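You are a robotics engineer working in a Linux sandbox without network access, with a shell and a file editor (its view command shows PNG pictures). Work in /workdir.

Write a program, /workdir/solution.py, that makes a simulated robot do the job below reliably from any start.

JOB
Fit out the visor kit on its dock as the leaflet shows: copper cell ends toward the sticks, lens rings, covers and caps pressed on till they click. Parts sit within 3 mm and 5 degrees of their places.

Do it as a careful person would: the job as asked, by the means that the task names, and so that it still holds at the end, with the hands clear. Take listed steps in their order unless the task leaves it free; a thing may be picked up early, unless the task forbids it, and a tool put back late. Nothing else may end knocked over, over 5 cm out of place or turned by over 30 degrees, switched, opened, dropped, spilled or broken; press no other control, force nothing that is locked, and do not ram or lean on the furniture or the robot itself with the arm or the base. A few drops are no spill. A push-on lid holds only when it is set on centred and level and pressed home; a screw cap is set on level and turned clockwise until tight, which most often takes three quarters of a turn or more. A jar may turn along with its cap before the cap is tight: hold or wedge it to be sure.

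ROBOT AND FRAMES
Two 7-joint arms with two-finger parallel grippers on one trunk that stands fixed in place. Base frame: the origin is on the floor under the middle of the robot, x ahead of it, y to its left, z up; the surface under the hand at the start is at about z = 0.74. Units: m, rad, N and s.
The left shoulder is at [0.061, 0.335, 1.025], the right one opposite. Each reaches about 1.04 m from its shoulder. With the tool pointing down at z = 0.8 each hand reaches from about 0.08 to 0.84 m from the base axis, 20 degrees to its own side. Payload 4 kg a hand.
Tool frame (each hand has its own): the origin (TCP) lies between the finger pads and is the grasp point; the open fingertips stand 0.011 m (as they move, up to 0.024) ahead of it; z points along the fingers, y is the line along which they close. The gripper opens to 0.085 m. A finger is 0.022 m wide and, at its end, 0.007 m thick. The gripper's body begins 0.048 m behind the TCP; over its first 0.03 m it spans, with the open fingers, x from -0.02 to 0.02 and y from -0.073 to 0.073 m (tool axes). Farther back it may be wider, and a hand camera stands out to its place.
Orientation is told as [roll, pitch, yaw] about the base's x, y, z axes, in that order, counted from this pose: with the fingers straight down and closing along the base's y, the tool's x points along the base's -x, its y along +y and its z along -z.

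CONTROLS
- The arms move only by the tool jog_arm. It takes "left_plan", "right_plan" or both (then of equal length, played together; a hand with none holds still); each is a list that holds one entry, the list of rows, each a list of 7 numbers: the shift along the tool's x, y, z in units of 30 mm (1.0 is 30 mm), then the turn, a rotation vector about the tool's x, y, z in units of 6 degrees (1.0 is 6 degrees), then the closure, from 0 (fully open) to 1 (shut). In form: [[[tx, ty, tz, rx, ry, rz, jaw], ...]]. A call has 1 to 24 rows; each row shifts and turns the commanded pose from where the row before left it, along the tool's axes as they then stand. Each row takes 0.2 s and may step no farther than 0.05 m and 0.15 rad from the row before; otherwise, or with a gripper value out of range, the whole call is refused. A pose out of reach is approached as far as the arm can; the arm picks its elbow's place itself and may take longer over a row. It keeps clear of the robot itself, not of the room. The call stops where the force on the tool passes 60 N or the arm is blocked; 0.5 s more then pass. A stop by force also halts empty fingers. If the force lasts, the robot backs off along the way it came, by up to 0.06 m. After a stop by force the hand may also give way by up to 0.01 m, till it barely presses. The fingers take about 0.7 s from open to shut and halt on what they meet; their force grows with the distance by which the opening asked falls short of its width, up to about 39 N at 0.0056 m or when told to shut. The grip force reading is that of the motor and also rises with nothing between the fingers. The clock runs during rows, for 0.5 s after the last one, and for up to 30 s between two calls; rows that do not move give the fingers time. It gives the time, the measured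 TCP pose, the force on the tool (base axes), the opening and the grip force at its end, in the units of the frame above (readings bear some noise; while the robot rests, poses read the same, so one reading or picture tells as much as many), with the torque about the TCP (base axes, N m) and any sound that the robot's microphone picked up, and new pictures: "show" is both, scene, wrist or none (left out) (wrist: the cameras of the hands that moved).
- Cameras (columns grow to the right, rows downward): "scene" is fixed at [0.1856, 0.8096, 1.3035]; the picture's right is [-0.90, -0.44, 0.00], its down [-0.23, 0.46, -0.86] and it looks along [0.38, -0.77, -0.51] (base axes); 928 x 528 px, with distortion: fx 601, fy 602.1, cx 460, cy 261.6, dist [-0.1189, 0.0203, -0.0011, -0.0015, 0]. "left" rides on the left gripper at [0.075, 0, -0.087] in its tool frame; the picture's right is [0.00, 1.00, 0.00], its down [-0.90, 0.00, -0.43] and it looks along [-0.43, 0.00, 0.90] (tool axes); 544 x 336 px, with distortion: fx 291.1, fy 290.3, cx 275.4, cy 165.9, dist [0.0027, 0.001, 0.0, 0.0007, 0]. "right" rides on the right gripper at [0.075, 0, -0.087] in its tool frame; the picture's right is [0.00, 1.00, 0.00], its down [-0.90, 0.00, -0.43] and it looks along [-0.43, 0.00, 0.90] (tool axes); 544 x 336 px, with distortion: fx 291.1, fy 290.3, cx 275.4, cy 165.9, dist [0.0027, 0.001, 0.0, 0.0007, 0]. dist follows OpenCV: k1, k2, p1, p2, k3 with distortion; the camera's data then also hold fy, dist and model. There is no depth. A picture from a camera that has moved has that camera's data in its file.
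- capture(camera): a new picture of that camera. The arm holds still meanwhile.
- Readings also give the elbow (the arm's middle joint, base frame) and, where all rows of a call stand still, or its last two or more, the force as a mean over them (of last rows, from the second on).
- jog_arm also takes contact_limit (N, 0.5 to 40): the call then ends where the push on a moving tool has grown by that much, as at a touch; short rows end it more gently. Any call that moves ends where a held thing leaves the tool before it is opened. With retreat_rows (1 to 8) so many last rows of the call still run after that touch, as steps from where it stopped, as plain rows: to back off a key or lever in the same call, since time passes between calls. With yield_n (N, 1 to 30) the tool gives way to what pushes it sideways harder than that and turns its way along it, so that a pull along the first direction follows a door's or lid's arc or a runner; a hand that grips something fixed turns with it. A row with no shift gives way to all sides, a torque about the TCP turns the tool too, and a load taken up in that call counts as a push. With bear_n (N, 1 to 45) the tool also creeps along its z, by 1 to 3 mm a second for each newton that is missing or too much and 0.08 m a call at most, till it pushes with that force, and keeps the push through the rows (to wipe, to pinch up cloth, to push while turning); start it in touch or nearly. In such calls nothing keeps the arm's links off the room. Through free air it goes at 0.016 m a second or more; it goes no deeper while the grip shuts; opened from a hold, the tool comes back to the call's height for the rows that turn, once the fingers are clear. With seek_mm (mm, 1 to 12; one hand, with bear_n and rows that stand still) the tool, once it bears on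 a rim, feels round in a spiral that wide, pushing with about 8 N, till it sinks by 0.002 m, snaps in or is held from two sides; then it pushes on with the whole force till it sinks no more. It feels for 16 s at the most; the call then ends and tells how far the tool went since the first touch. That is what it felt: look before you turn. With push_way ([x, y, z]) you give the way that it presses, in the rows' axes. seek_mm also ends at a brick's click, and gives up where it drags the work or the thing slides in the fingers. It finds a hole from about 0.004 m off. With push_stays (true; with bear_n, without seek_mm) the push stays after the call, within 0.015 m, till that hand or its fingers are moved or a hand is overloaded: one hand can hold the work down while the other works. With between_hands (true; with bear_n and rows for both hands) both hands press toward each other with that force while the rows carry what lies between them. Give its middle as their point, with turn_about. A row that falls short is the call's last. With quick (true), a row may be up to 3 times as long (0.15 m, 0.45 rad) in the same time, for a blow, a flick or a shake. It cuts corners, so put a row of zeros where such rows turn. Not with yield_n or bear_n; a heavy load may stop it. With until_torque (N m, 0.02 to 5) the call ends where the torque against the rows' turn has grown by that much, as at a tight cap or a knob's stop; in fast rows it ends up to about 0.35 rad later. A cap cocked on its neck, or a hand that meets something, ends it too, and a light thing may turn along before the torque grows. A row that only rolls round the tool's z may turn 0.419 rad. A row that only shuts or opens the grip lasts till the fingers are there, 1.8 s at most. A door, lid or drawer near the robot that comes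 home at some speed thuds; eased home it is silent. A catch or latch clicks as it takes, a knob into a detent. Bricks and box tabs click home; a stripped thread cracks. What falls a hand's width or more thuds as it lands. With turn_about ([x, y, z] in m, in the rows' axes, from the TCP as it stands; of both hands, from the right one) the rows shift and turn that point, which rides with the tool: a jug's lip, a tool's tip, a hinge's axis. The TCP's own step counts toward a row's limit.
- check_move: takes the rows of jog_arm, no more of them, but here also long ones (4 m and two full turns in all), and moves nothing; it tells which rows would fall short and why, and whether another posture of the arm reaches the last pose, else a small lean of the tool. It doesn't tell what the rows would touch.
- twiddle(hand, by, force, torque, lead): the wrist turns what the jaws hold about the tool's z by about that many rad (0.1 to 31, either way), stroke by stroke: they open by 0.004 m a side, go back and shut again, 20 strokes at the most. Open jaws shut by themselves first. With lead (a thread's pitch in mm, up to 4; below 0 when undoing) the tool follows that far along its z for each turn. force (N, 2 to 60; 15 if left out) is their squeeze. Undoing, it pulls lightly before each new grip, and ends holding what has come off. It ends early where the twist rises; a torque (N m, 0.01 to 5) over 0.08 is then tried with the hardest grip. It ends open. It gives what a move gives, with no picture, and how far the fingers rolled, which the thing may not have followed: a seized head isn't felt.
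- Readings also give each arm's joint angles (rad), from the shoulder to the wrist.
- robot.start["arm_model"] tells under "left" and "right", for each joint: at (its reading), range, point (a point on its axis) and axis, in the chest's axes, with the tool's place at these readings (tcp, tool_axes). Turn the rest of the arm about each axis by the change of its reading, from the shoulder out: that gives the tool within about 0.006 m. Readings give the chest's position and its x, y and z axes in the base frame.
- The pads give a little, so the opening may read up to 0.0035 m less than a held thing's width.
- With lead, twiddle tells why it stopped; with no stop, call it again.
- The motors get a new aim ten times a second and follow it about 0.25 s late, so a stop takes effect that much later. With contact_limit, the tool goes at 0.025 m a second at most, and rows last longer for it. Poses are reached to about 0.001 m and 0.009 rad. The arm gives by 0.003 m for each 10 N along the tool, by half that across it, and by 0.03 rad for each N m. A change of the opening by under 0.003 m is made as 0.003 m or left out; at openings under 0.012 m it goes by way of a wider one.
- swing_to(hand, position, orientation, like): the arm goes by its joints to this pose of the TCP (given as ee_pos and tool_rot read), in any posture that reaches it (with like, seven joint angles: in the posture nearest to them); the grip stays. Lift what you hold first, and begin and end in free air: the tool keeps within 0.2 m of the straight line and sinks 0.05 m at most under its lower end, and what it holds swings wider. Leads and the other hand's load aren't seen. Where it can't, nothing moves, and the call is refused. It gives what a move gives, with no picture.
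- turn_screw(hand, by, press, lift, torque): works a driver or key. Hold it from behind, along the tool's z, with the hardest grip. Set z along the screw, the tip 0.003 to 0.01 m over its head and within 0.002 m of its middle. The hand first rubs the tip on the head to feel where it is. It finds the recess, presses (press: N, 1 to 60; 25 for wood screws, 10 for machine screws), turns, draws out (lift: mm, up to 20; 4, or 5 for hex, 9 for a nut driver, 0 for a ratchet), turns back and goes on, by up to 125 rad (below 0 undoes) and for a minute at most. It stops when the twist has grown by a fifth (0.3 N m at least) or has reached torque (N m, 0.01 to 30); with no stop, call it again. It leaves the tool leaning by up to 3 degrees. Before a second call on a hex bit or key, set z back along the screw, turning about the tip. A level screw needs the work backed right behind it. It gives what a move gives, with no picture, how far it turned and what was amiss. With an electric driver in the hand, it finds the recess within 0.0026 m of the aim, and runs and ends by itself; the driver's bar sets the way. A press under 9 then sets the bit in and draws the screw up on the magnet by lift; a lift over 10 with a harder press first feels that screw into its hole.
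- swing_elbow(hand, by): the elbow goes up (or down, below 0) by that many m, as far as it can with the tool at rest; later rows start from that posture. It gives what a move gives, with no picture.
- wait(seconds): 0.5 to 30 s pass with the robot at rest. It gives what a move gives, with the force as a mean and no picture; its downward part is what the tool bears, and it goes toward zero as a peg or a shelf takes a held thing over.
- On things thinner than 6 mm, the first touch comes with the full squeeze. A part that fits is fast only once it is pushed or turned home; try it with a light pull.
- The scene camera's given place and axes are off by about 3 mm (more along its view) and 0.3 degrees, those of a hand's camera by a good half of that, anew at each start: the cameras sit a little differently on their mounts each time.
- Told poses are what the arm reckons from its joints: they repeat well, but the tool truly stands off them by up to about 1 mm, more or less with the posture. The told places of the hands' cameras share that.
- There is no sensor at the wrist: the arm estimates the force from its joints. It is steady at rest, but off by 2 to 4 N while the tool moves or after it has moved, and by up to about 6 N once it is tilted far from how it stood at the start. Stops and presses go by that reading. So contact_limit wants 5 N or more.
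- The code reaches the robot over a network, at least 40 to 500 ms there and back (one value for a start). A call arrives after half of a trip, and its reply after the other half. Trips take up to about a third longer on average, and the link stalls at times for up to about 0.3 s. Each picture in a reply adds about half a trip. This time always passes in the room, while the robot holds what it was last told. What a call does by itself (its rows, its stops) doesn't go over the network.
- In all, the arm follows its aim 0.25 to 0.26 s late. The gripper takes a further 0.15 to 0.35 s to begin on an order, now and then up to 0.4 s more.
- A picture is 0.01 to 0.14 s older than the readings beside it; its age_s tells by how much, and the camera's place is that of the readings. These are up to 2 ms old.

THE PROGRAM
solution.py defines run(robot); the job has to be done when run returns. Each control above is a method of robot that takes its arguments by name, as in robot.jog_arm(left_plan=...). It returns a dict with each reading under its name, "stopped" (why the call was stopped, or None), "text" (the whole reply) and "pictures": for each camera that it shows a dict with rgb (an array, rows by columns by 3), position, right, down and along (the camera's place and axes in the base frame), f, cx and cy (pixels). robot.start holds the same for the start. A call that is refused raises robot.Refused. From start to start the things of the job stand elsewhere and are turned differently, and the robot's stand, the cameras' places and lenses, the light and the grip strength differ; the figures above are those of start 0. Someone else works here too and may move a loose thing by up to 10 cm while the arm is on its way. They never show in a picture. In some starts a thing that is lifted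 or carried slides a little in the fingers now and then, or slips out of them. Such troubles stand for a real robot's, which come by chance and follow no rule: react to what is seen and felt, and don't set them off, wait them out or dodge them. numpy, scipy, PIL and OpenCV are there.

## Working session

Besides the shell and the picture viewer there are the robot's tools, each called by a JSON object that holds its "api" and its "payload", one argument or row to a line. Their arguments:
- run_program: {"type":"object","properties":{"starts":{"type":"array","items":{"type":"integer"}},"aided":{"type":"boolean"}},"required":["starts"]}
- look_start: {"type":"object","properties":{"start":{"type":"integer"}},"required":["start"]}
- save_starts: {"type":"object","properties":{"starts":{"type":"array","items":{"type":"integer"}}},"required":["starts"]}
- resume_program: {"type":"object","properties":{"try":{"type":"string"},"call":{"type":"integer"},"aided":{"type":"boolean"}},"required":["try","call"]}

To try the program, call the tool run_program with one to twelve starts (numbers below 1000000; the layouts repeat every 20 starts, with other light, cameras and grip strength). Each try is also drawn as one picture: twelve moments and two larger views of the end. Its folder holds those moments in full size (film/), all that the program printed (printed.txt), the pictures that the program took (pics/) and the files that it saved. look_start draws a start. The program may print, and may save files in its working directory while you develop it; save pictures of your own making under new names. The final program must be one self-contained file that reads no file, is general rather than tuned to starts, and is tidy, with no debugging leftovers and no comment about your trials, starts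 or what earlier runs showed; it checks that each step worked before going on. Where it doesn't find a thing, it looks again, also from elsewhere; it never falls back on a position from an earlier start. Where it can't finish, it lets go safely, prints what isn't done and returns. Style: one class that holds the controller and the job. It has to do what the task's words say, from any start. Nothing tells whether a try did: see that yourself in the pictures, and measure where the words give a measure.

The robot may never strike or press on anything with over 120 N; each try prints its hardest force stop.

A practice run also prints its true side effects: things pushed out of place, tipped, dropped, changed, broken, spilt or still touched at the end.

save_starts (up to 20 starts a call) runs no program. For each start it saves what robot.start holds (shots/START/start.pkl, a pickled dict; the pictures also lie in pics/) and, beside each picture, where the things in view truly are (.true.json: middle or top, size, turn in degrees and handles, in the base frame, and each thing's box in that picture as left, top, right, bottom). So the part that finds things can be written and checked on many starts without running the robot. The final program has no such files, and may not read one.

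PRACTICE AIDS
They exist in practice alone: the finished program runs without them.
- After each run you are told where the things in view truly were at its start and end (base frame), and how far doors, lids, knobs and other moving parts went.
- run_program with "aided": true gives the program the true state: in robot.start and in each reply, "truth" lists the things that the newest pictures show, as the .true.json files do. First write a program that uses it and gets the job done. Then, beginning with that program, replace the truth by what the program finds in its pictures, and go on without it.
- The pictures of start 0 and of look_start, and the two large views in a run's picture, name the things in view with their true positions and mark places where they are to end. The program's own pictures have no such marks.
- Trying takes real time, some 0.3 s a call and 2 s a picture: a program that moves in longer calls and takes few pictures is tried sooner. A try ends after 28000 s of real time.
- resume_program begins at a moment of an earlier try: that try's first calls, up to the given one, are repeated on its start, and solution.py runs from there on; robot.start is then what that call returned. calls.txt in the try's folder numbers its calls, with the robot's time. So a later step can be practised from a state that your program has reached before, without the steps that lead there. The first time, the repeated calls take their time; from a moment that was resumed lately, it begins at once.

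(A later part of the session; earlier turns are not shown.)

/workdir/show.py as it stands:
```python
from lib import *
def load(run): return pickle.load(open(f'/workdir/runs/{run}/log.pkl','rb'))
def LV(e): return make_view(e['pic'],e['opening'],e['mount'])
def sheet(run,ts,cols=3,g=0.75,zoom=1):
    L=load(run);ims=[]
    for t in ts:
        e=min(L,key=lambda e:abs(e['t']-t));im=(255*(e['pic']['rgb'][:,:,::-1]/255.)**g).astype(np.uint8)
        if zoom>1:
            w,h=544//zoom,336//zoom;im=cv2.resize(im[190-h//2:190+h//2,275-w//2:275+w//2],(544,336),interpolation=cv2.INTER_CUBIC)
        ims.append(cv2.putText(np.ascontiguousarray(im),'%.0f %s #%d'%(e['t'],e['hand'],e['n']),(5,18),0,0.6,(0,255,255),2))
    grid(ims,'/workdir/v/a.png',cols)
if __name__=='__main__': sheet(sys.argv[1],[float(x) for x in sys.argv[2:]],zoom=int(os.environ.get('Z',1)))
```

```bash
cd /workdir && grep -v "cand\|refine\|peak" runs/024_start209/notes.txt | cut -c1-200 | awk '$1<1300' | sed -n '3,17p;60,260p' | grep -v "FOUND \(board\|dock\|in seat\|cover\|cap\|pack\)"
```

```text
53 FOUND visor 0.68 [733.1   77.69 777.04] [0. 0. 1.]
53 FOUND pad 0.7 [ 733.19 -137.35  761.94] [-0.  0.  1.]
53 FOUND wand 0.66 [ 565.78 -249.2   764.28] [ 0. -0.  1.]
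53 FOUND wand 0.68 [507.76 272.77 763.87] [-0.  0.  1.]
53 FOUND blue ring 0.72 [ 685.44 -277.32  755.9 ] [-0. -0.  1.]
53 FOUND red ring 0.86 [700.94 324.61 755.64] [-0. -0.  1.]
53 FOUND cell 0.75 [792.14 267.94 755.56] [ 0.   -1.    0.01]
53 FOUND cell 0.73 [ 578.26 -353.51  755.71] [ 0. -1.  0.]
238     press1 [ 1.79 -0.45  0.61] [0.6, 3.5, 11.5] 0.0474  {}
240     press22 [ 2.39 -0.15 -1.09] [-2.6, 5.5, 21.0] 0.0474  {'heard': 'snap'}
244     eased [ 1.29 -0.35 -0.99] [3.3, -0.1, 1.1] 0.0474  {}
247 plan pad right 1.56 0.014 True 0.0149 2.7
259 relocated pad 0.69 [-0.61 -0.74  0.08] [-0.  0.  1.]
264 hover pad 0.63
268 gripped 0.0147 46.9 [-1.0, 1.7, 1.0] [-0.17 -0.38  0.32]
276 hold [-0.29  0.01  0.4 ] [-0.29  0.3   0.25] 0.73 or 0 0 0.73
276 host visor [-0.23  1.04 -0.67] [ 0.56  0.29 -0.11] 0.78
278 hold [-0.    0.03 -0.15] [-0.23  0.01 -0.  ] 0.73 or 0 0 0.71
278 host visor [-0.06 -0.03  0.01] [0.05 0.19 0.09] 0.76
282     touch(stop0) [-0.87 -0.33  2.73] [-2.0, -0.9, 0.6] 0.0147 stopped in row 8 (right hand): the force on the tool changed {'stopped in row 8 (right hand)': "the force on the tool changed by as mu
285     press1 [-0.57 -0.23  2.63] [-3.1, -2.0, 6.1] 0.0147  {}
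288     eased [-0.57 -0.23  2.73] [-1.6, -1.0, 0.3] 0.0147  {}
296 host visor [0.75 0.39 0.6 ] [-0.18 -0.04 -0.01] 0.7
296 seated pad [-0.37 -0.45  0.86] 0.67 0.7 False
296 plan wand right 0.78 0.014 True 0.0395 2.41
302 relocated wand 0.72 [-0.29 -0.61 -0.25] [0. 0. 1.]
305 hover wand 0.73
310 gripped 0.04 47.2 [-0.5, -0.8, 0.4] [-0.19  0.03 -0.42]
313 TROUBLE the wand slipped out of the fingers
348 FOUND wand 0.64 [ 557.46 -251.09  764.08] [-0. -0.  1.]
348 FOUND wand 0.66 [507.81 272.77 763.78] [-0.  0.  1.]
348 FOUND cell 0.13 [ 589.   -360.52  761.33] [ 0.   -0.97  0.24]
348 FOUND cell 0.74 [ 578.3  -353.79  755.79] [ 0. -1.  0.]
392 FOUND wand 0.66 [ 557.35 -251.17  763.92] [-0. -0.  1.]
392 FOUND wand 0.62 [507.82 273.04 764.  ] [0. 0. 1.]
392 FOUND cell 0.13 [470.74 -66.89 795.51] [ 0.02 -0.04  1.  ]
392 FOUND cell 0.73 [ 578.31 -353.77  755.72] [ 0. -1.  0.]
459 FOUND wand 0.65 [ 557.51 -251.09  764.  ] [-0.  0.  1.]
459 FOUND wand 0.61 [507.87 272.93 763.76] [0. 0. 1.]
459 FOUND cell 0.13 [470.88 -67.48 795.75] [0.04 0.02 1.  ]
459 FOUND cell 0.76 [ 578.35 -353.74  755.64] [ 0. -1.  0.]
459 plan wand right 1.16 0.014 True 0.0315 2.53
493 relocated wand 0.76 [-0.49 -0.72 -0.33] [0. 0. 1.]
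502 hover wand 0.72
506 gripped 0.04 45.7 [-2.1, -1.1, 0.9] [ 0.59 -0.92  0.26]
508 TROUBLE the wand slipped out of the fingers
547 FOUND wand 0.66 [ 557.08 -251.56  764.4 ] [ 0. -0.  1.]
547 FOUND wand 0.68 [507.78 272.73 764.07] [-0.  0.  1.]
547 FOUND cell 0.18 [492.4  -63.05 858.12] [0.04 0.   1.  ]
547 FOUND cell 0.74 [ 578.19 -353.56  756.04] [ 0. -1.  0.]
612 FOUND wand 0.66 [ 556.92 -251.56  764.18] [0. 0. 1.]
612 FOUND wand 0.6 [507.72 272.96 764.17] [-0.  0.  1.]
612 FOUND cell 0.12 [ 588.8  -361.08  761.28] [ 0.   -0.97  0.24]
612 FOUND cell 0.72 [ 578.23 -353.6   755.95] [ 0. -1.  0.]
679 FOUND wand 0.65 [ 557.2  -251.56  764.15] [-0.  0.  1.]
679 FOUND wand 0.59 [507.82 272.91 763.94] [0. 0. 1.]
679 FOUND cell 0.12 [ 588.47 -360.97  760.9 ] [ 0.   -0.97  0.23]
679 FOUND cell 0.76 [ 578.37 -353.68  755.89] [ 0. -1.  0.]
679 plan wand right 0.96 0.014 True 0.0807 2.52
713 relocated wand 0.76 [-0.42 -0.69 -0.34] [0. 0. 1.]
724 hover wand 0.74
728 gripped 0.04 46.7 [0.6, -0.6, 0.2] [-0.36 -0.03 -0.03]
732 TROUBLE the wand slipped out of the fingers
769 FOUND wand 0.66 [ 542.72 -252.92  764.33] [ 0. -0.  1.]
769 FOUND wand 0.67 [507.9  272.73 763.75] [-0.  0.  1.]
769 FOUND cell 0.17 [491.27 -60.49 857.97] [0.04 0.   1.  ]
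769 FOUND cell 0.74 [ 578.44 -353.68  756.1 ] [ 0. -1.  0.]
833 FOUND wand 0.66 [ 542.44 -253.03  764.07] [0. 0. 1.]
833 FOUND wand 0.6 [507.81 272.92 764.14] [-0.  0.  1.]
833 FOUND cell 0.13 [475.65 -40.99 830.56] [0.04 0.01 1.  ]
833 FOUND cell 0.75 [ 578.38 -353.67  756.06] [ 0. -1.  0.]
899 FOUND wand 0.65 [ 542.62 -252.98  764.02] [-0.  0.  1.]
899 FOUND wand 0.6 [507.94 272.88 763.85] [0. 0. 1.]
899 FOUND cell 0.12 [475.74 -40.89 830.53] [0.04 0.   1.  ]
899 FOUND cell 0.78 [ 578.43 -353.73  755.84] [ 0. -1.  0.]
899 plan wand left 0.86 0.014 True 0.0464 2.5
935 relocated wand 0.66 [-1.14 -0.28 -0.23] [-0.  0.  1.]
939 hover wand 0.69
943 gripped 0.04 45.0 [-1.1, 0.3, 1.0] [ 0.44  0.71 -0.36]
954 hold [-0.61  0.18  2.04] [ 0.08 -1.96 -0.  ] 0.73 or 0 0 0.83
954 host dock [-0.82 -0.68 -1.42] [ 0.24  0.19 -0.1 ] 0.75
956 hold [-0.14  0.04  0.76] [ 0.03 -0.68  0.11] 0.79 or 0 0 0.82
956 host dock [-0.23 -0.05  0.12] [ 0.24 -0.23  0.1 ] 0.77
960     touch(stop0) [-0.06 -0.18 -1.71] [0.2, -0.1, -0.2] 0.04  {}
963     press1 [ 0.24 -0.28 -3.21] [-1.0, 0.4, 6.9] 0.04  {}
967     eased [ 0.04 -0.28 -2.81] [-0.2, -0.4, 1.2] 0.04  {}
975 host dock [ 0.01 -0.12 -0.11] [-0.05  0.05 -0.06] 0.85
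975 seated wand [ 0.1  -0.08  1.56] 8.41 0.72 False
975 TROUBLE the wand does not sit right
1004 FOUND wand 0.66 [ 542.52 -252.93  764.19] [ 0. -0.  1.]
1004 FOUND wand 0.64 [611.32 -47.25 781.11] [0.04 0.01 1.  ]
1004 FOUND cell 0.17 [490.77 -60.35 858.37] [-0.05 -0.    1.  ]
1004 FOUND cell 0.74 [ 578.2  -353.78  755.75] [ 0. -1.  0.]
1068 FOUND wand 0.64 [ 542.42 -252.92  763.98] [0. 0. 1.]
1068 FOUND wand 0.45 [610.85 -47.09 784.34] [-0.14  0.    0.99]
1068 FOUND cell 0.13 [475.3  -41.11 830.57] [0.04 0.   1.  ]
1068 FOUND cell 0.73 [ 578.21 -353.73  755.64] [ 0. -1.  0.]
1132 FOUND wand 0.65 [ 542.56 -252.89  764.09] [0. 0. 1.]
1132 FOUND wand 0.47 [610.93 -47.47 783.93] [-0.14  0.    0.99]
1132 FOUND cell 0.17 [471.08 -68.02 795.15] [ 0.01 -0.32  0.95]
1132 FOUND cell 0.76 [ 578.29 -353.73  755.68] [ 0. -1.  0.]
1132 plan wand right 6.32 0.014 True 31.05 30.14
1171 relocated wand 0.43 [-1.59 -0.04  2.63] [-0.27 -0.01  0.96]
1197 hover wand 0.35
1201 gripped 0.0 37.6 [0.7, -0.4, -1.7] [-0.11 -0.31  0.53]
1203 TROUBLE the fingers missed the wand
1245 FOUND wand 0.65 [ 542.62 -252.94  764.29] [ 0. -0.  1.]
1245 FOUND wand 0.59 [610.6  -48.61 781.94] [0.05 0.   1.  ]
1245 FOUND cell 0.16 [491.1  -61.99 858.66] [-0.05  0.01  1.  ]
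1245 FOUND cell 0.74 [ 578.37 -353.66  755.93] [ 0. -1.  0.]
```

View /workdir/runs/024_start209/film.png

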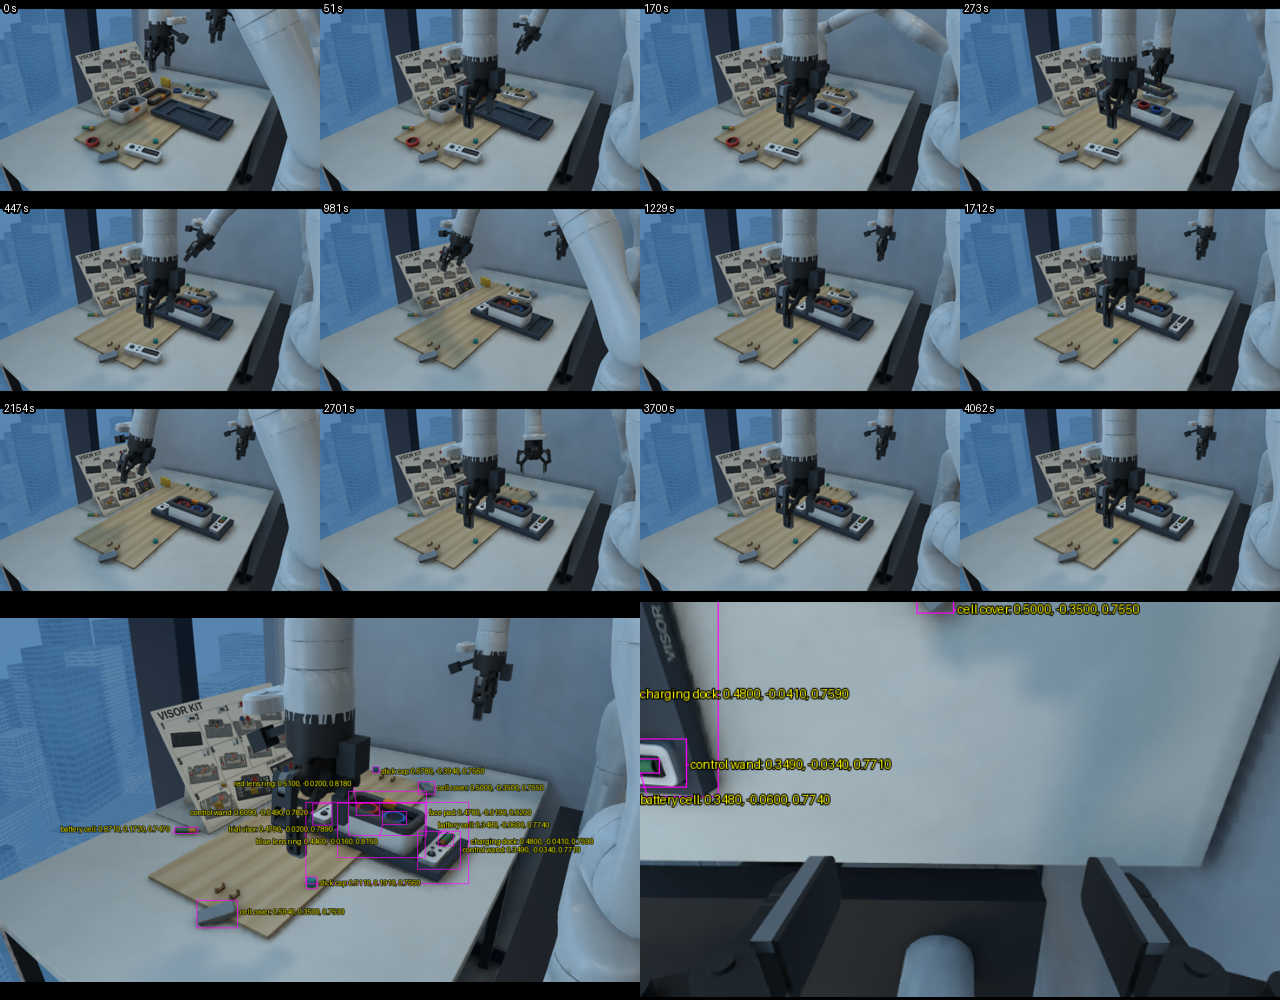

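```bash
cd /workdir && cat ms.py; ls runs/024_start209 runs/024_start209/film; grep -n "capture" runs/024_start209/calls.txt | head -40 | cut -c1-100; grep -h -i -n "thud\|heard" runs/024_start209/texts.txt | cut -c1-150 | head -20
```

```text
"""ms.py RUN:t RUN:t ... [Z env] -> v/a.png ; O=1 overlays the things as known"""
from show import *
ims=[];zoom=float(os.environ.get('Z',1));C={}
for a in sys.argv[1:]:
    run,t=a.split(':');run=glob.glob(f'/workdir/runs/{run.split("_")[0]}_start{run.split("_")[1]}')[0].split('/')[-1]
    L=C.setdefault(run,None) or load(run);C[run]=L
    if t.startswith('#'): e=min(L,key=lambda e:abs(e['n']-int(t[1:])))
    else: e=min(L,key=lambda e:abs(e['t']-float(t)))
    im=np.ascontiguousarray((255*(e['pic']['rgb'][:,:,::-1]/255.)**0.75).astype(np.uint8))
    w,h=int(544/zoom),int(336/zoom);x0=max(275-w//2,0);y0=min(max(190-h//2,0),336-h)
    im=np.ascontiguousarray(cv2.resize(im[y0:y0+h,x0:x0+w],(544,336),interpolation=cv2.INTER_CUBIC))
    if os.environ.get('O'):
        v=LV(e);T=[new_thing(n,p) for n,p in e['things']]
        if e['hold']: T.append(new_thing(e['hold'][0],v.tool@e['hold'][1]))
        for th in T:
            E=visible_edges(v,th.model,th.pose,[u for u in T if u is not th])
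            for p in (project(v,carry(th.pose,E[:,:3]))-(x0,y0)+.5)*zoom-.5: cv2.circle(im,tuple(np.rint(p).astype(int)),0,(0,0,255),1)
    ims.append(cv2.putText(im,'%s %.0f %s #%d'%(run[9:],e['t'],e['hand'],e['n']),(5,18),0,0.6,(0,255,255),2))
grid(ims,'/workdir/v/a.png',3 if len(ims)>4 else 2)
runs/024_start209:
calls.txt
film
film.png
log.pkl
notes.txt
pics
printed.txt
solution.py
texts.txt

runs/024_start209/film:
00_0s.png
01_51s.png
02_170s.png
03_273s.png
04_447s.png
05_981s.png
06_1229s.png
07_1712s.png
08_2154s.png
09_2701s.png
10_3700s.png
11_4062s.png
5:5 19.9 s capture
7:7 23.2 s capture
9:9 26.4 s capture
11:11 29.9 s capture
16:16 37.3 s capture
18:18 40.6 s capture
24:24 48.8 s capture
28:28 53.0 s capture
32:32 90.1 s capture
34:34 92.0 s capture
36:36 94.3 s capture
38:38 96.3 s capture
41:41 100.7 s capture
47:47 111.6 s capture
49:49 113.5 s capture
51:51 115.8 s capture
61:61 131.8 s capture
63:63 133.7 s capture
66:66 142.0 s capture
68:68 144.5 s capture
71:71 151.2 s capture
74:74 154.8 s capture
76:76 156.6 s capture
78:78 160.7 s capture
80:80 162.8 s capture
83:83 167.0 s capture
89:89 177.5 s capture
91:91 179.4 s capture
93:93 181.8 s capture
107:107 209.8 s capture
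109:109 211.8 s capture
112:112 216.5 s capture
119:119 227.5 s capture
121:121 229.3 s capture
123:123 231.6 s capture
135:135 256.8 s capture
137:137 259.3 s capture
140:140 263.9 s capture
146:146 274.3 s capture
148:148 276.1 s capture
197:heard: snap
256:heard: snap
```

```bash
cd /workdir && python3 - <<'E'
import cv2,glob,numpy as np
fs=sorted(glob.glob('runs/024_start209/film/*.png'))
ims=[]
for f in fs[:6]:
    im=cv2.imread(f);print(im.shape)
    h,w=im.shape[:2];c=im[int(h*.45):int(h*.85),int(w*.15):int(w*.5)]
    c=cv2.resize(c,(640,410),interpolation=cv2.INTER_CUBIC);c=(255*(c/255.)**.75).astype(np.uint8)
    ims.append(cv2.putText(c,f.split('/')[-1],(5,20),0,.7,(0,255,255),2))
cv2.imwrite('v/a.png',np.vstack([np.hstack(ims[i:i+2]) for i in (0,2,4)]))
E
python3 - <<'E'
import json
for s in (9,):
    for t in json.load(open(f'/workdir/shots/{s}/pics/000_scene.true.json' )) if False else []: print(t)
import glob
print(glob.glob('/workdir/shots/9/*'),glob.glob('/workdir/shots/9/pics/*'))
E
```

```text
(400, 640, 3)
(400, 640, 3)
(400, 640, 3)
(400, 640, 3)
(400, 640, 3)
(400, 640, 3)
['/workdir/shots/9/start.pkl', '/workdir/shots/9/pics'] ['/workdir/shots/9/pics/000_scene.png', '/workdir/shots/9/pics/000_left.json', '/workdir/shots/9/pics/000_left.png', '/workdir/shots/9/pics/000_scene.json', '/workdir/shots/9/pics/000_scene.true.json', '/workdir/shots/9/pics/000_right.true.json', '/workdir/shots/9/pics/000_right.png', '/workdir/shots/9/pics/000_left.true.json', '/workdir/shots/9/pics/000_right.json']
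```

View /workdir/v/a.png

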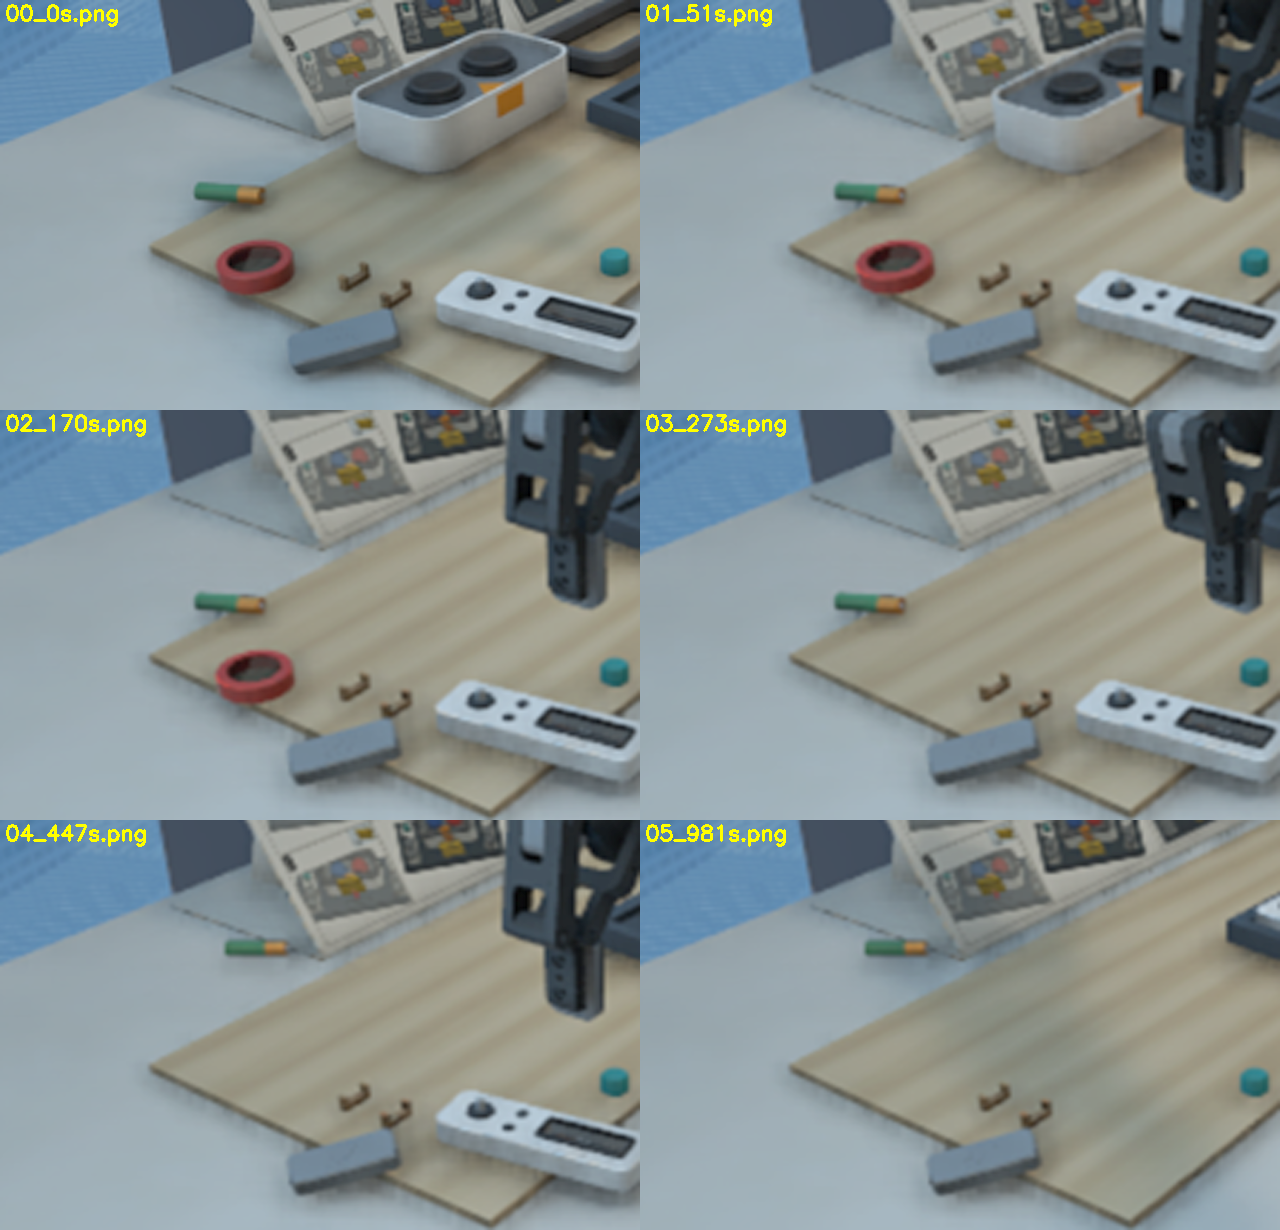

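```bash
cd /workdir && python3 - <<'E'
import json,glob,numpy as np
for s in range(20):
    T={}
    for c in ('scene','left','right'):
        J=json.load(open(f'shots/{s}/pics/000_{c}.true.json'))
        for t in (J if isinstance(J,list) else J.get('things',J)):
            T[t['name']]=t
    L=T.get('visor kit leaflet');B=T.get('visor kit board')
    if s==0: print(L,B)
    if L and B:
        k=[k for k in L if k in('middle','centre','top')][0];kb=[k for k in B if k in('middle','centre','top')][0]
        print(s,np.round(np.array(L[k])-B[kb],3),L['size'],L.get('turn',L.get('yaw')),B.get('turn',B.get('yaw')),B[kb])
    else: print(s,bool(L),bool(B))
E
```

```text
None {'name': 'visor kit board', 'centre': [0.64, 0.022, 0.75], 'size': [0.74, 0.3, 0.021], 'yaw': -90.0, 'tilt': 0, 'foot_top_z': [0.74, 0.761], 'box': [241, 110, 558, 268]}
0 False True
1 False False
2 False True
3 [0.275 0.    0.123] [0.42, 0.193, 0.265] -90.0 -90.0 [0.64, -0.028, 0.75]
4 False True
5 False True
6 False True
7 False True
8 False True
9 False True
10 False True
11 False True
12 False True
13 False True
14 False True
15 False True
16 False True
17 False True
18 False True
19 False True
```

```bash
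cd /workdir && O=1 Z=1.3 python3 ms.py 024_208:234 024_208:236 024_208:240 024_208:268 024_208:270 024_208:291; python3 - <<'E'
import pickle
L=pickle.load(open('/workdir/runs/024_start208/log.pkl','rb'))
print([(round(e['t']),e['hand'][0]) for e in L if 200<e['t']<400])
E
```

```text
[(220, 'r'), (222, 'r'), (226, 'r'), (234, 'r'), (236, 'r'), (240, 'r'), (268, 'r'), (270, 'r'), (280, 'l'), (281, 'l'), (285, 'l'), (292, 'l'), (293, 'l'), (295, 'l'), (311, 'l'), (313, 'l'), (318, 'r'), (319, 'r'), (325, 'r'), (331, 'r'), (332, 'r'), (335, 'r'), (350, 'r'), (351, 'r'), (358, 'l'), (361, 'l'), (364, 'l'), (366, 'l'), (371, 'r'), (373, 'r'), (376, 'r'), (378, 'r')]
```

View /workdir/v/a.png

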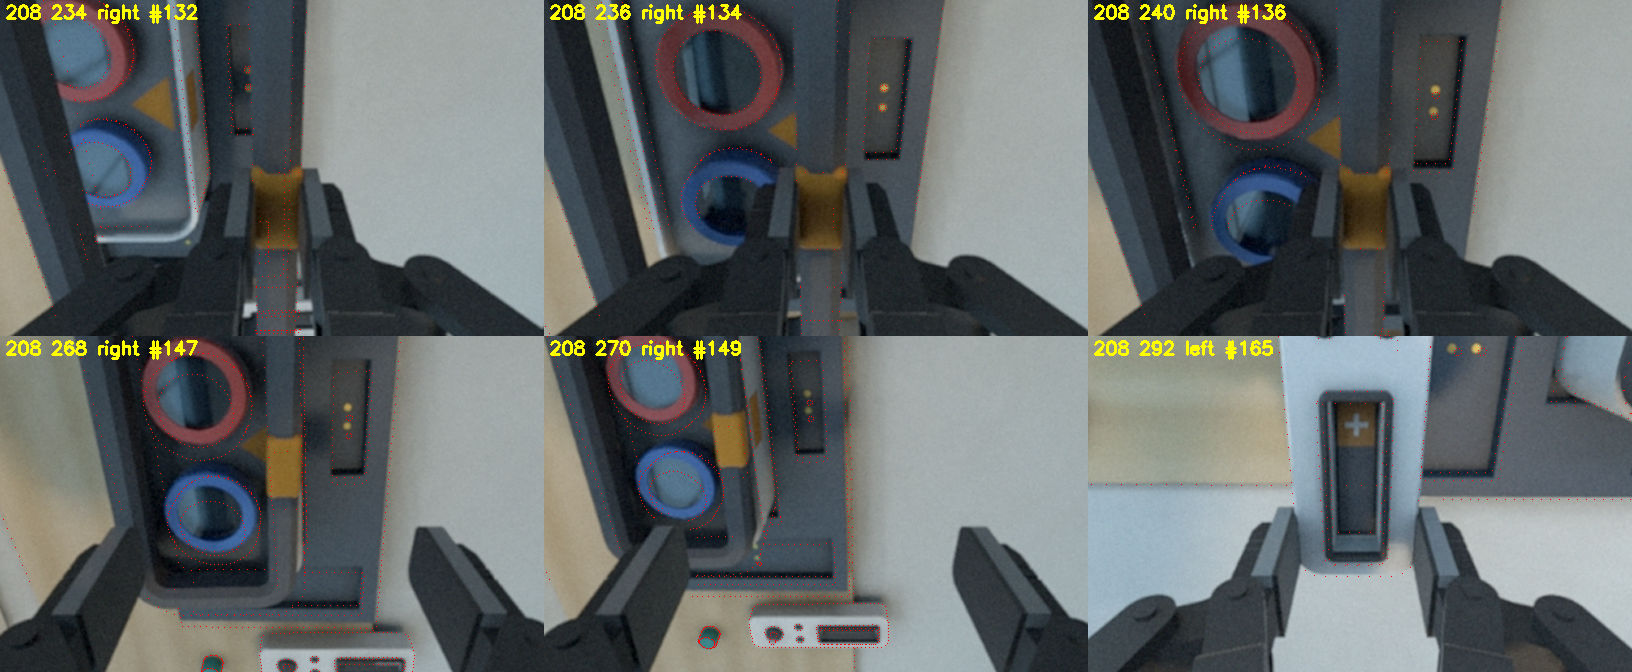

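```bash
cd /workdir && for s in 201 202 205 207; do echo "== $s"; grep -v "cand\|refine\|peak\|FOUND" runs/024_start$s/notes.txt | cut -c1-150 | grep -B7 -A2 TROUBLE; done
```

```text
== 201
27 calibrated left [-0.54 -0.1   1.98] 1.0
47 calibrated right [-0.83  2.21  2.24] 0.99
47 plan visor left 2.46 0.014 True 19.99 19.95
85 relocated visor 0.72 [ 0.38 -0.03  0.8 ] [0. 0. 1.]
88 hover visor 0.74
92 gripped 0.0448 37.8 [-0.6, -1.6, -1.2] [ 0.53 -0.48 -0.24]
93 TROUBLE the fingers missed the visor
124 plan visor left 2.58 0.014 True 19.99 19.87
138 relocated visor 0.77 [-0.18 -0.73  0.33] [-0.  0.  1.]
143 hover visor 0.76
147 gripped 0.0443 38.0 [0.9, -1.1, -0.7] [ 0.77 -0.43  0.27]
148 TROUBLE the fingers missed the visor
178 plan visor left 2.79 0.014 True 19.97 19.87
196 relocated visor 0.78 [ 0.28 -0.34  0.36] [-0.  0.  1.]
== 202
575     fpress15 [ 1.57  2.24 -0.03] [-2.4, 0.1, 14.1] 0.0  {}
578     fpress25 [ 4.97  6.54 -0.73] [0.5, 5.7, 23.0] 0.0  {}
580     fpress35 [ 7.97 10.64 -4.13] [1.8, 8.8, 32.7] 0.0  {}
582     fpress45 [  6.57   8.24 -17.53] [-1.0, 4.4, 44.6] 0.0  {}
586     feased [  4.57   3.64 -16.13] [4.8, 5.8, 1.4] 0.0  {}
592 host wand [-4.71 -9.61 -0.38] [-0.14  0.17  2.75] 0.66
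592 seated cap [ 0.11 -0.2  -1.86] 2.05 0.25 False
592 TROUBLE the cap does not sit right
623 DRAG cap 0.56 right [ 0.02 -0.04  0.  ] [ 0.38 -0.06  0.82]
656     dragged [ 16.37 -41.81  -1.86] [0.1, 1.5, 1.2] 0.0  {}
658 TROUBLE no grip on the cap
692 plan cap right 5.3 0.014 False 0.0037 53.0
725 relocated cap 0.87 [-0.84 -1.33  0.2 ] [ 0. -1.  0.]
== 205
987     eased [-0.12 -0.09  0.03] [-2.1, -0.5, 0.3] 0.0187  {}
990 plan pack right 1.37 0.014 False 9.15 0.0
1013 relocated pack 0.67 [ 0.3  -2.04  0.12] [-0.15 -0.99 -0.  ]
1025 hover pack 0.96
1029 gripped 0.0701 41.0 [-0.2, -0.4, 0.0] [-0.53  0.14 -0.76]
1041     down [ 0.3   0.55 -0.17] [-0.8, 1.0, 0.2] 0.0701 stopped in row 8 (right hand): the force on the tool changed {'stopped in row 8 (right hand)
1044 plan pack left 3.24 0.014 False 56.0 34.0
1054 TROUBLE the left hand has no free way
1088 plan pack left 3.35 0.014 False 55.99 34.0
1120 TROUBLE the left hand has no free way
1153 plan pack left 3.48 0.014 False 40.99 49.0
1199 relocated pack 0.82 [-2.65 -1.76 -0.1 ] [ 0. -1.  0.]
== 207
110     eased [0.23 0.26 0.59] [-3.7, -0.3, -1.2] 0.04  {}
117 host dock [0.15 0.03 0.08] [ 0.08 -0.09  0.02] 0.77
117 seated visor [ 0.57 -0.03  0.29] 0.36 0.79 False
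117 plan blue ring right 1.24 0.014 True 0.0229 1.0
127 relocated blue ring 0.29 [-0.44 -0.12  0.36] [0. 0. 1.]
127 plan blue ring right 1.24 0.014 True 0.0229 1.0
132 relocated blue ring 0.3 [-0.22 -0.24  0.3 ] [-0. -0.  1.]
132 TROUBLE the blue ring is not where it was
170 plan blue ring right 1.25 0.014 True 0.0147 0.87
186 relocated blue ring 0.25 [-0.54 -0.39 -0.14] [ 0. -0.  1.]
186 plan blue ring right 1.25 0.014 True 0.0147 0.87
191 relocated blue ring 0.24 [-0.52 -0.45 -0.14] [ 0. -0.  1.]
191 TROUBLE the blue ring is not where it was
231 plan blue ring right 1.38 0.014 True 0.0192 0.89
246 relocated blue ring 0.41 [-0.75 -0.56  0.06] [0. 0. 1.]
```

```bash
cd /workdir && python3 - <<'E'
import pickle
L=pickle.load(open('/workdir/runs/024_start209/log.pkl','rb'))
print([(round(e['t']),e['hand'][0]) for e in L if 310<e['t']<460])
E
python3 ms.py 024_209:325 024_209:328 024_209:331 024_209:342 024_209:345 024_209:348
```

```text
[(322, 'l'), (325, 'l'), (328, 'l'), (332, 'l'), (339, 'r'), (342, 'r'), (345, 'r'), (348, 'r'), (364, 'l'), (366, 'l'), (371, 'l'), (374, 'l'), (379, 'r'), (384, 'r'), (389, 'r'), (392, 'r'), (431, 'l'), (434, 'l'), (437, 'l'), (441, 'l'), (447, 'r'), (450, 'r'), (455, 'r'), (459, 'r')]
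```

View /workdir/v/a.png

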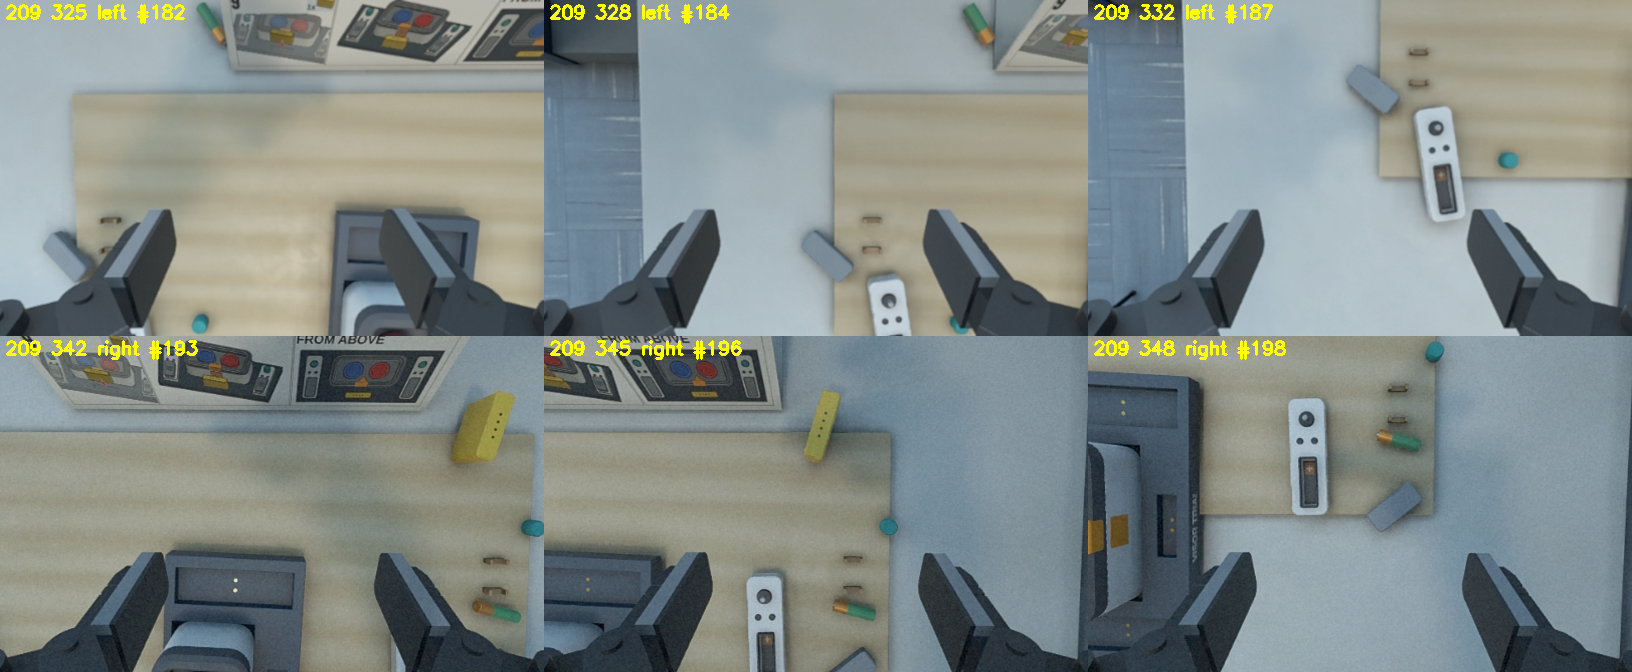

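```bash
cd /workdir && awk '$1>=127 && $1<=132' runs/024_start207/notes.txt | cut -c1-140 | head -14;  grep "FOUND blue" runs/024_start207/notes.txt; echo; grep -v "cand\|refine\|peak\|FOUND" runs/024_start202/notes.txt | cut -c1-130 | awk '$1>=515 && $1<=600'; grep "FOUND \(cap\|dock\)" runs/024_start202/notes.txt | cut -c1-100; O=1 Z=1.5 python3 ms.py 024_207:125 024_207:127 024_207:186 024_202:545 024_202:590 024_202:592
```

```text
127    refine blue ring 0.75 [np.float32(0.75), np.float32(0.74)] 0.44 [ 0.11 -0.03  0.24]
127   cand blue ring 0.75 0.24 [ 705.47 -177.28  755.93] [0. 0. 1.]
127  peak 0.24
127    refine blue ring 0.75 [np.float32(0.74), np.float32(0.74)] 0.38 [ 0.09 -0.02  0.22]
127   cand blue ring 0.74 0.24 [ 705.47 -177.28  755.94] [0. 0. 1.]
127    refine blue ring 0.74 [np.float32(0.74), np.float32(0.74)] 0.41 [ 0.1  -0.02  0.23]
127   cand blue ring 0.74 0.24 [ 705.47 -177.28  755.94] [0. 0. 1.]
127    refine blue ring 0.74 [np.float32(0.74), np.float32(0.74)] 0.37 [ 0.08 -0.02  0.2 ]
127   cand blue ring 0.74 0.24 [ 705.47 -177.28  755.94] [0. 0. 1.]
127    refine blue ring 0.75 [np.float32(0.75), np.float32(0.74)] 0.32 [ 0.08 -0.02  0.2 ]
127   cand blue ring 0.75 0.24 [ 705.47 -177.28  755.93] [0. 0. 1.]
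127    refine blue ring 0.75 [np.float32(0.75), np.float32(0.75)] 0.33 [ 0.1  -0.04  0.24]
127   cand blue ring 0.75 0.25 [ 705.47 -177.27  755.92] [0. 0. 1.]
127 relocated blue ring 0.29 [-0.44 -0.12  0.36] [0. 0. 1.]
46 FOUND blue ring 0.62 [ 705.91 -177.16  755.56] [-0.  0.  1.]
170 FOUND blue ring 0.52 [ 705.98 -176.92  755.83] [0. 0. 1.]
231 FOUND blue ring 0.38 [ 706.11 -177.    755.62] [-0.  0.  1.]

515     press1 [ 0.61 -0.08 -0.19] [-2.0, -1.2, 12.6] 0.0277  {}
517     press22 [ 0.11 -0.48 -1.59] [-5.1, -6.7, 22.4] 0.0277  {'heard': 'snap'}
520     eased [ 0.01 -0.48 -0.89] [0.1, -0.5, -0.2] 0.0277  {}
523 plan cap right 0.29 0.014 True 0.0126 1.94
530 relocated cap 0.8 [-0.74 -1.25  0.11] [0. 0. 1.]
537 hover cap 0.77
541 gripped 0.0168 37.7 [-0.4, 0.4, 0.6] [-0.17 -0.33  1.4 ]
549 hold [-7.18  0.07  9.94] [ 0.16 -5.41  0.01] 0.47 SLID 0 0 0.58
549 host wand [0.72 0.04 0.36] [-0.24  0.07  0.06] 0.88
551 hold [0.02 0.02 0.06] [-0.    0.46 -0.  ] 0.54 or 0 0 0.52
551 host wand [ 0.08 -0.15  0.15] [-0.18  0.07  0.03] 0.86
554     touch(stop0) [-0.08  0.28 -1.4 ] [-0.5, -0.8, 4.6] 0.0188  {}
557     press1 [ 0.42  0.48 -1.7 ] [-1.3, -1.4, 11.9] 0.0188  {}
559     press22 [ 3.62 -0.22 -9.9 ] [1.5, -5.4, 22.6] 0.0188  {}
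562     press32 [  3.92   0.28 -11.1 ] [-0.2, -5.5, 30.0] 0.0188  {}
565     eased [  1.62   0.08 -10.  ] [3.0, 0.0, 3.3] 0.0188  {}
573     ftouch [0.97 1.04 0.67] [-1.4, 2.1, 4.8] 0.0  {}
575     fpress15 [ 1.57  2.24 -0.03] [-2.4, 0.1, 14.1] 0.0  {}
578     fpress25 [ 4.97  6.54 -0.73] [0.5, 5.7, 23.0] 0.0  {}
580     fpress35 [ 7.97 10.64 -4.13] [1.8, 8.8, 32.7] 0.0  {}
582     fpress45 [  6.57   8.24 -17.53] [-1.0, 4.4, 44.6] 0.0  {}
586     feased [  4.57   3.64 -16.13] [4.8, 5.8, 1.4] 0.0  {}
592 host wand [-4.71 -9.61 -0.38] [-0.14  0.17  2.75] 0.66
592 seated cap [ 0.11 -0.2  -1.86] 2.05 0.25 False
592 TROUBLE the cap does not sit right
42 FOUND dock 0.76 [492.37  11.04 758.8 ] [-0.04  0.01  1.  ]
42 FOUND cap 0.78 [ 500.94 -123.02  755.65] [-0. -0.  1.]
42 FOUND cap 0.77 [799.88 401.14 755.79] [-0.  0.  1.]
623 FOUND dock 0.5 [488.81   8.84 758.99] [-0.04  0.01  1.  ]
623 FOUND cap 0.87 [374.87 -58.05 783.51] [ 0.   -1.    0.03]
623 FOUND cap 0.79 [800.19 401.1  755.86] [-0. -0.  1.]
692 FOUND dock 0.54 [488.96   8.73 759.21] [-0.04  0.01  1.  ]
692 FOUND cap 0.82 [ 445.22 -135.76  749.11] [ 0. -1. -0.]
692 FOUND cap 0.8 [800.47 401.12 755.83] [-0. -0.  1.]
936 FOUND dock 0.52 [489.01   8.94 759.3 ] [-0.04  0.01  1.  ]
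```

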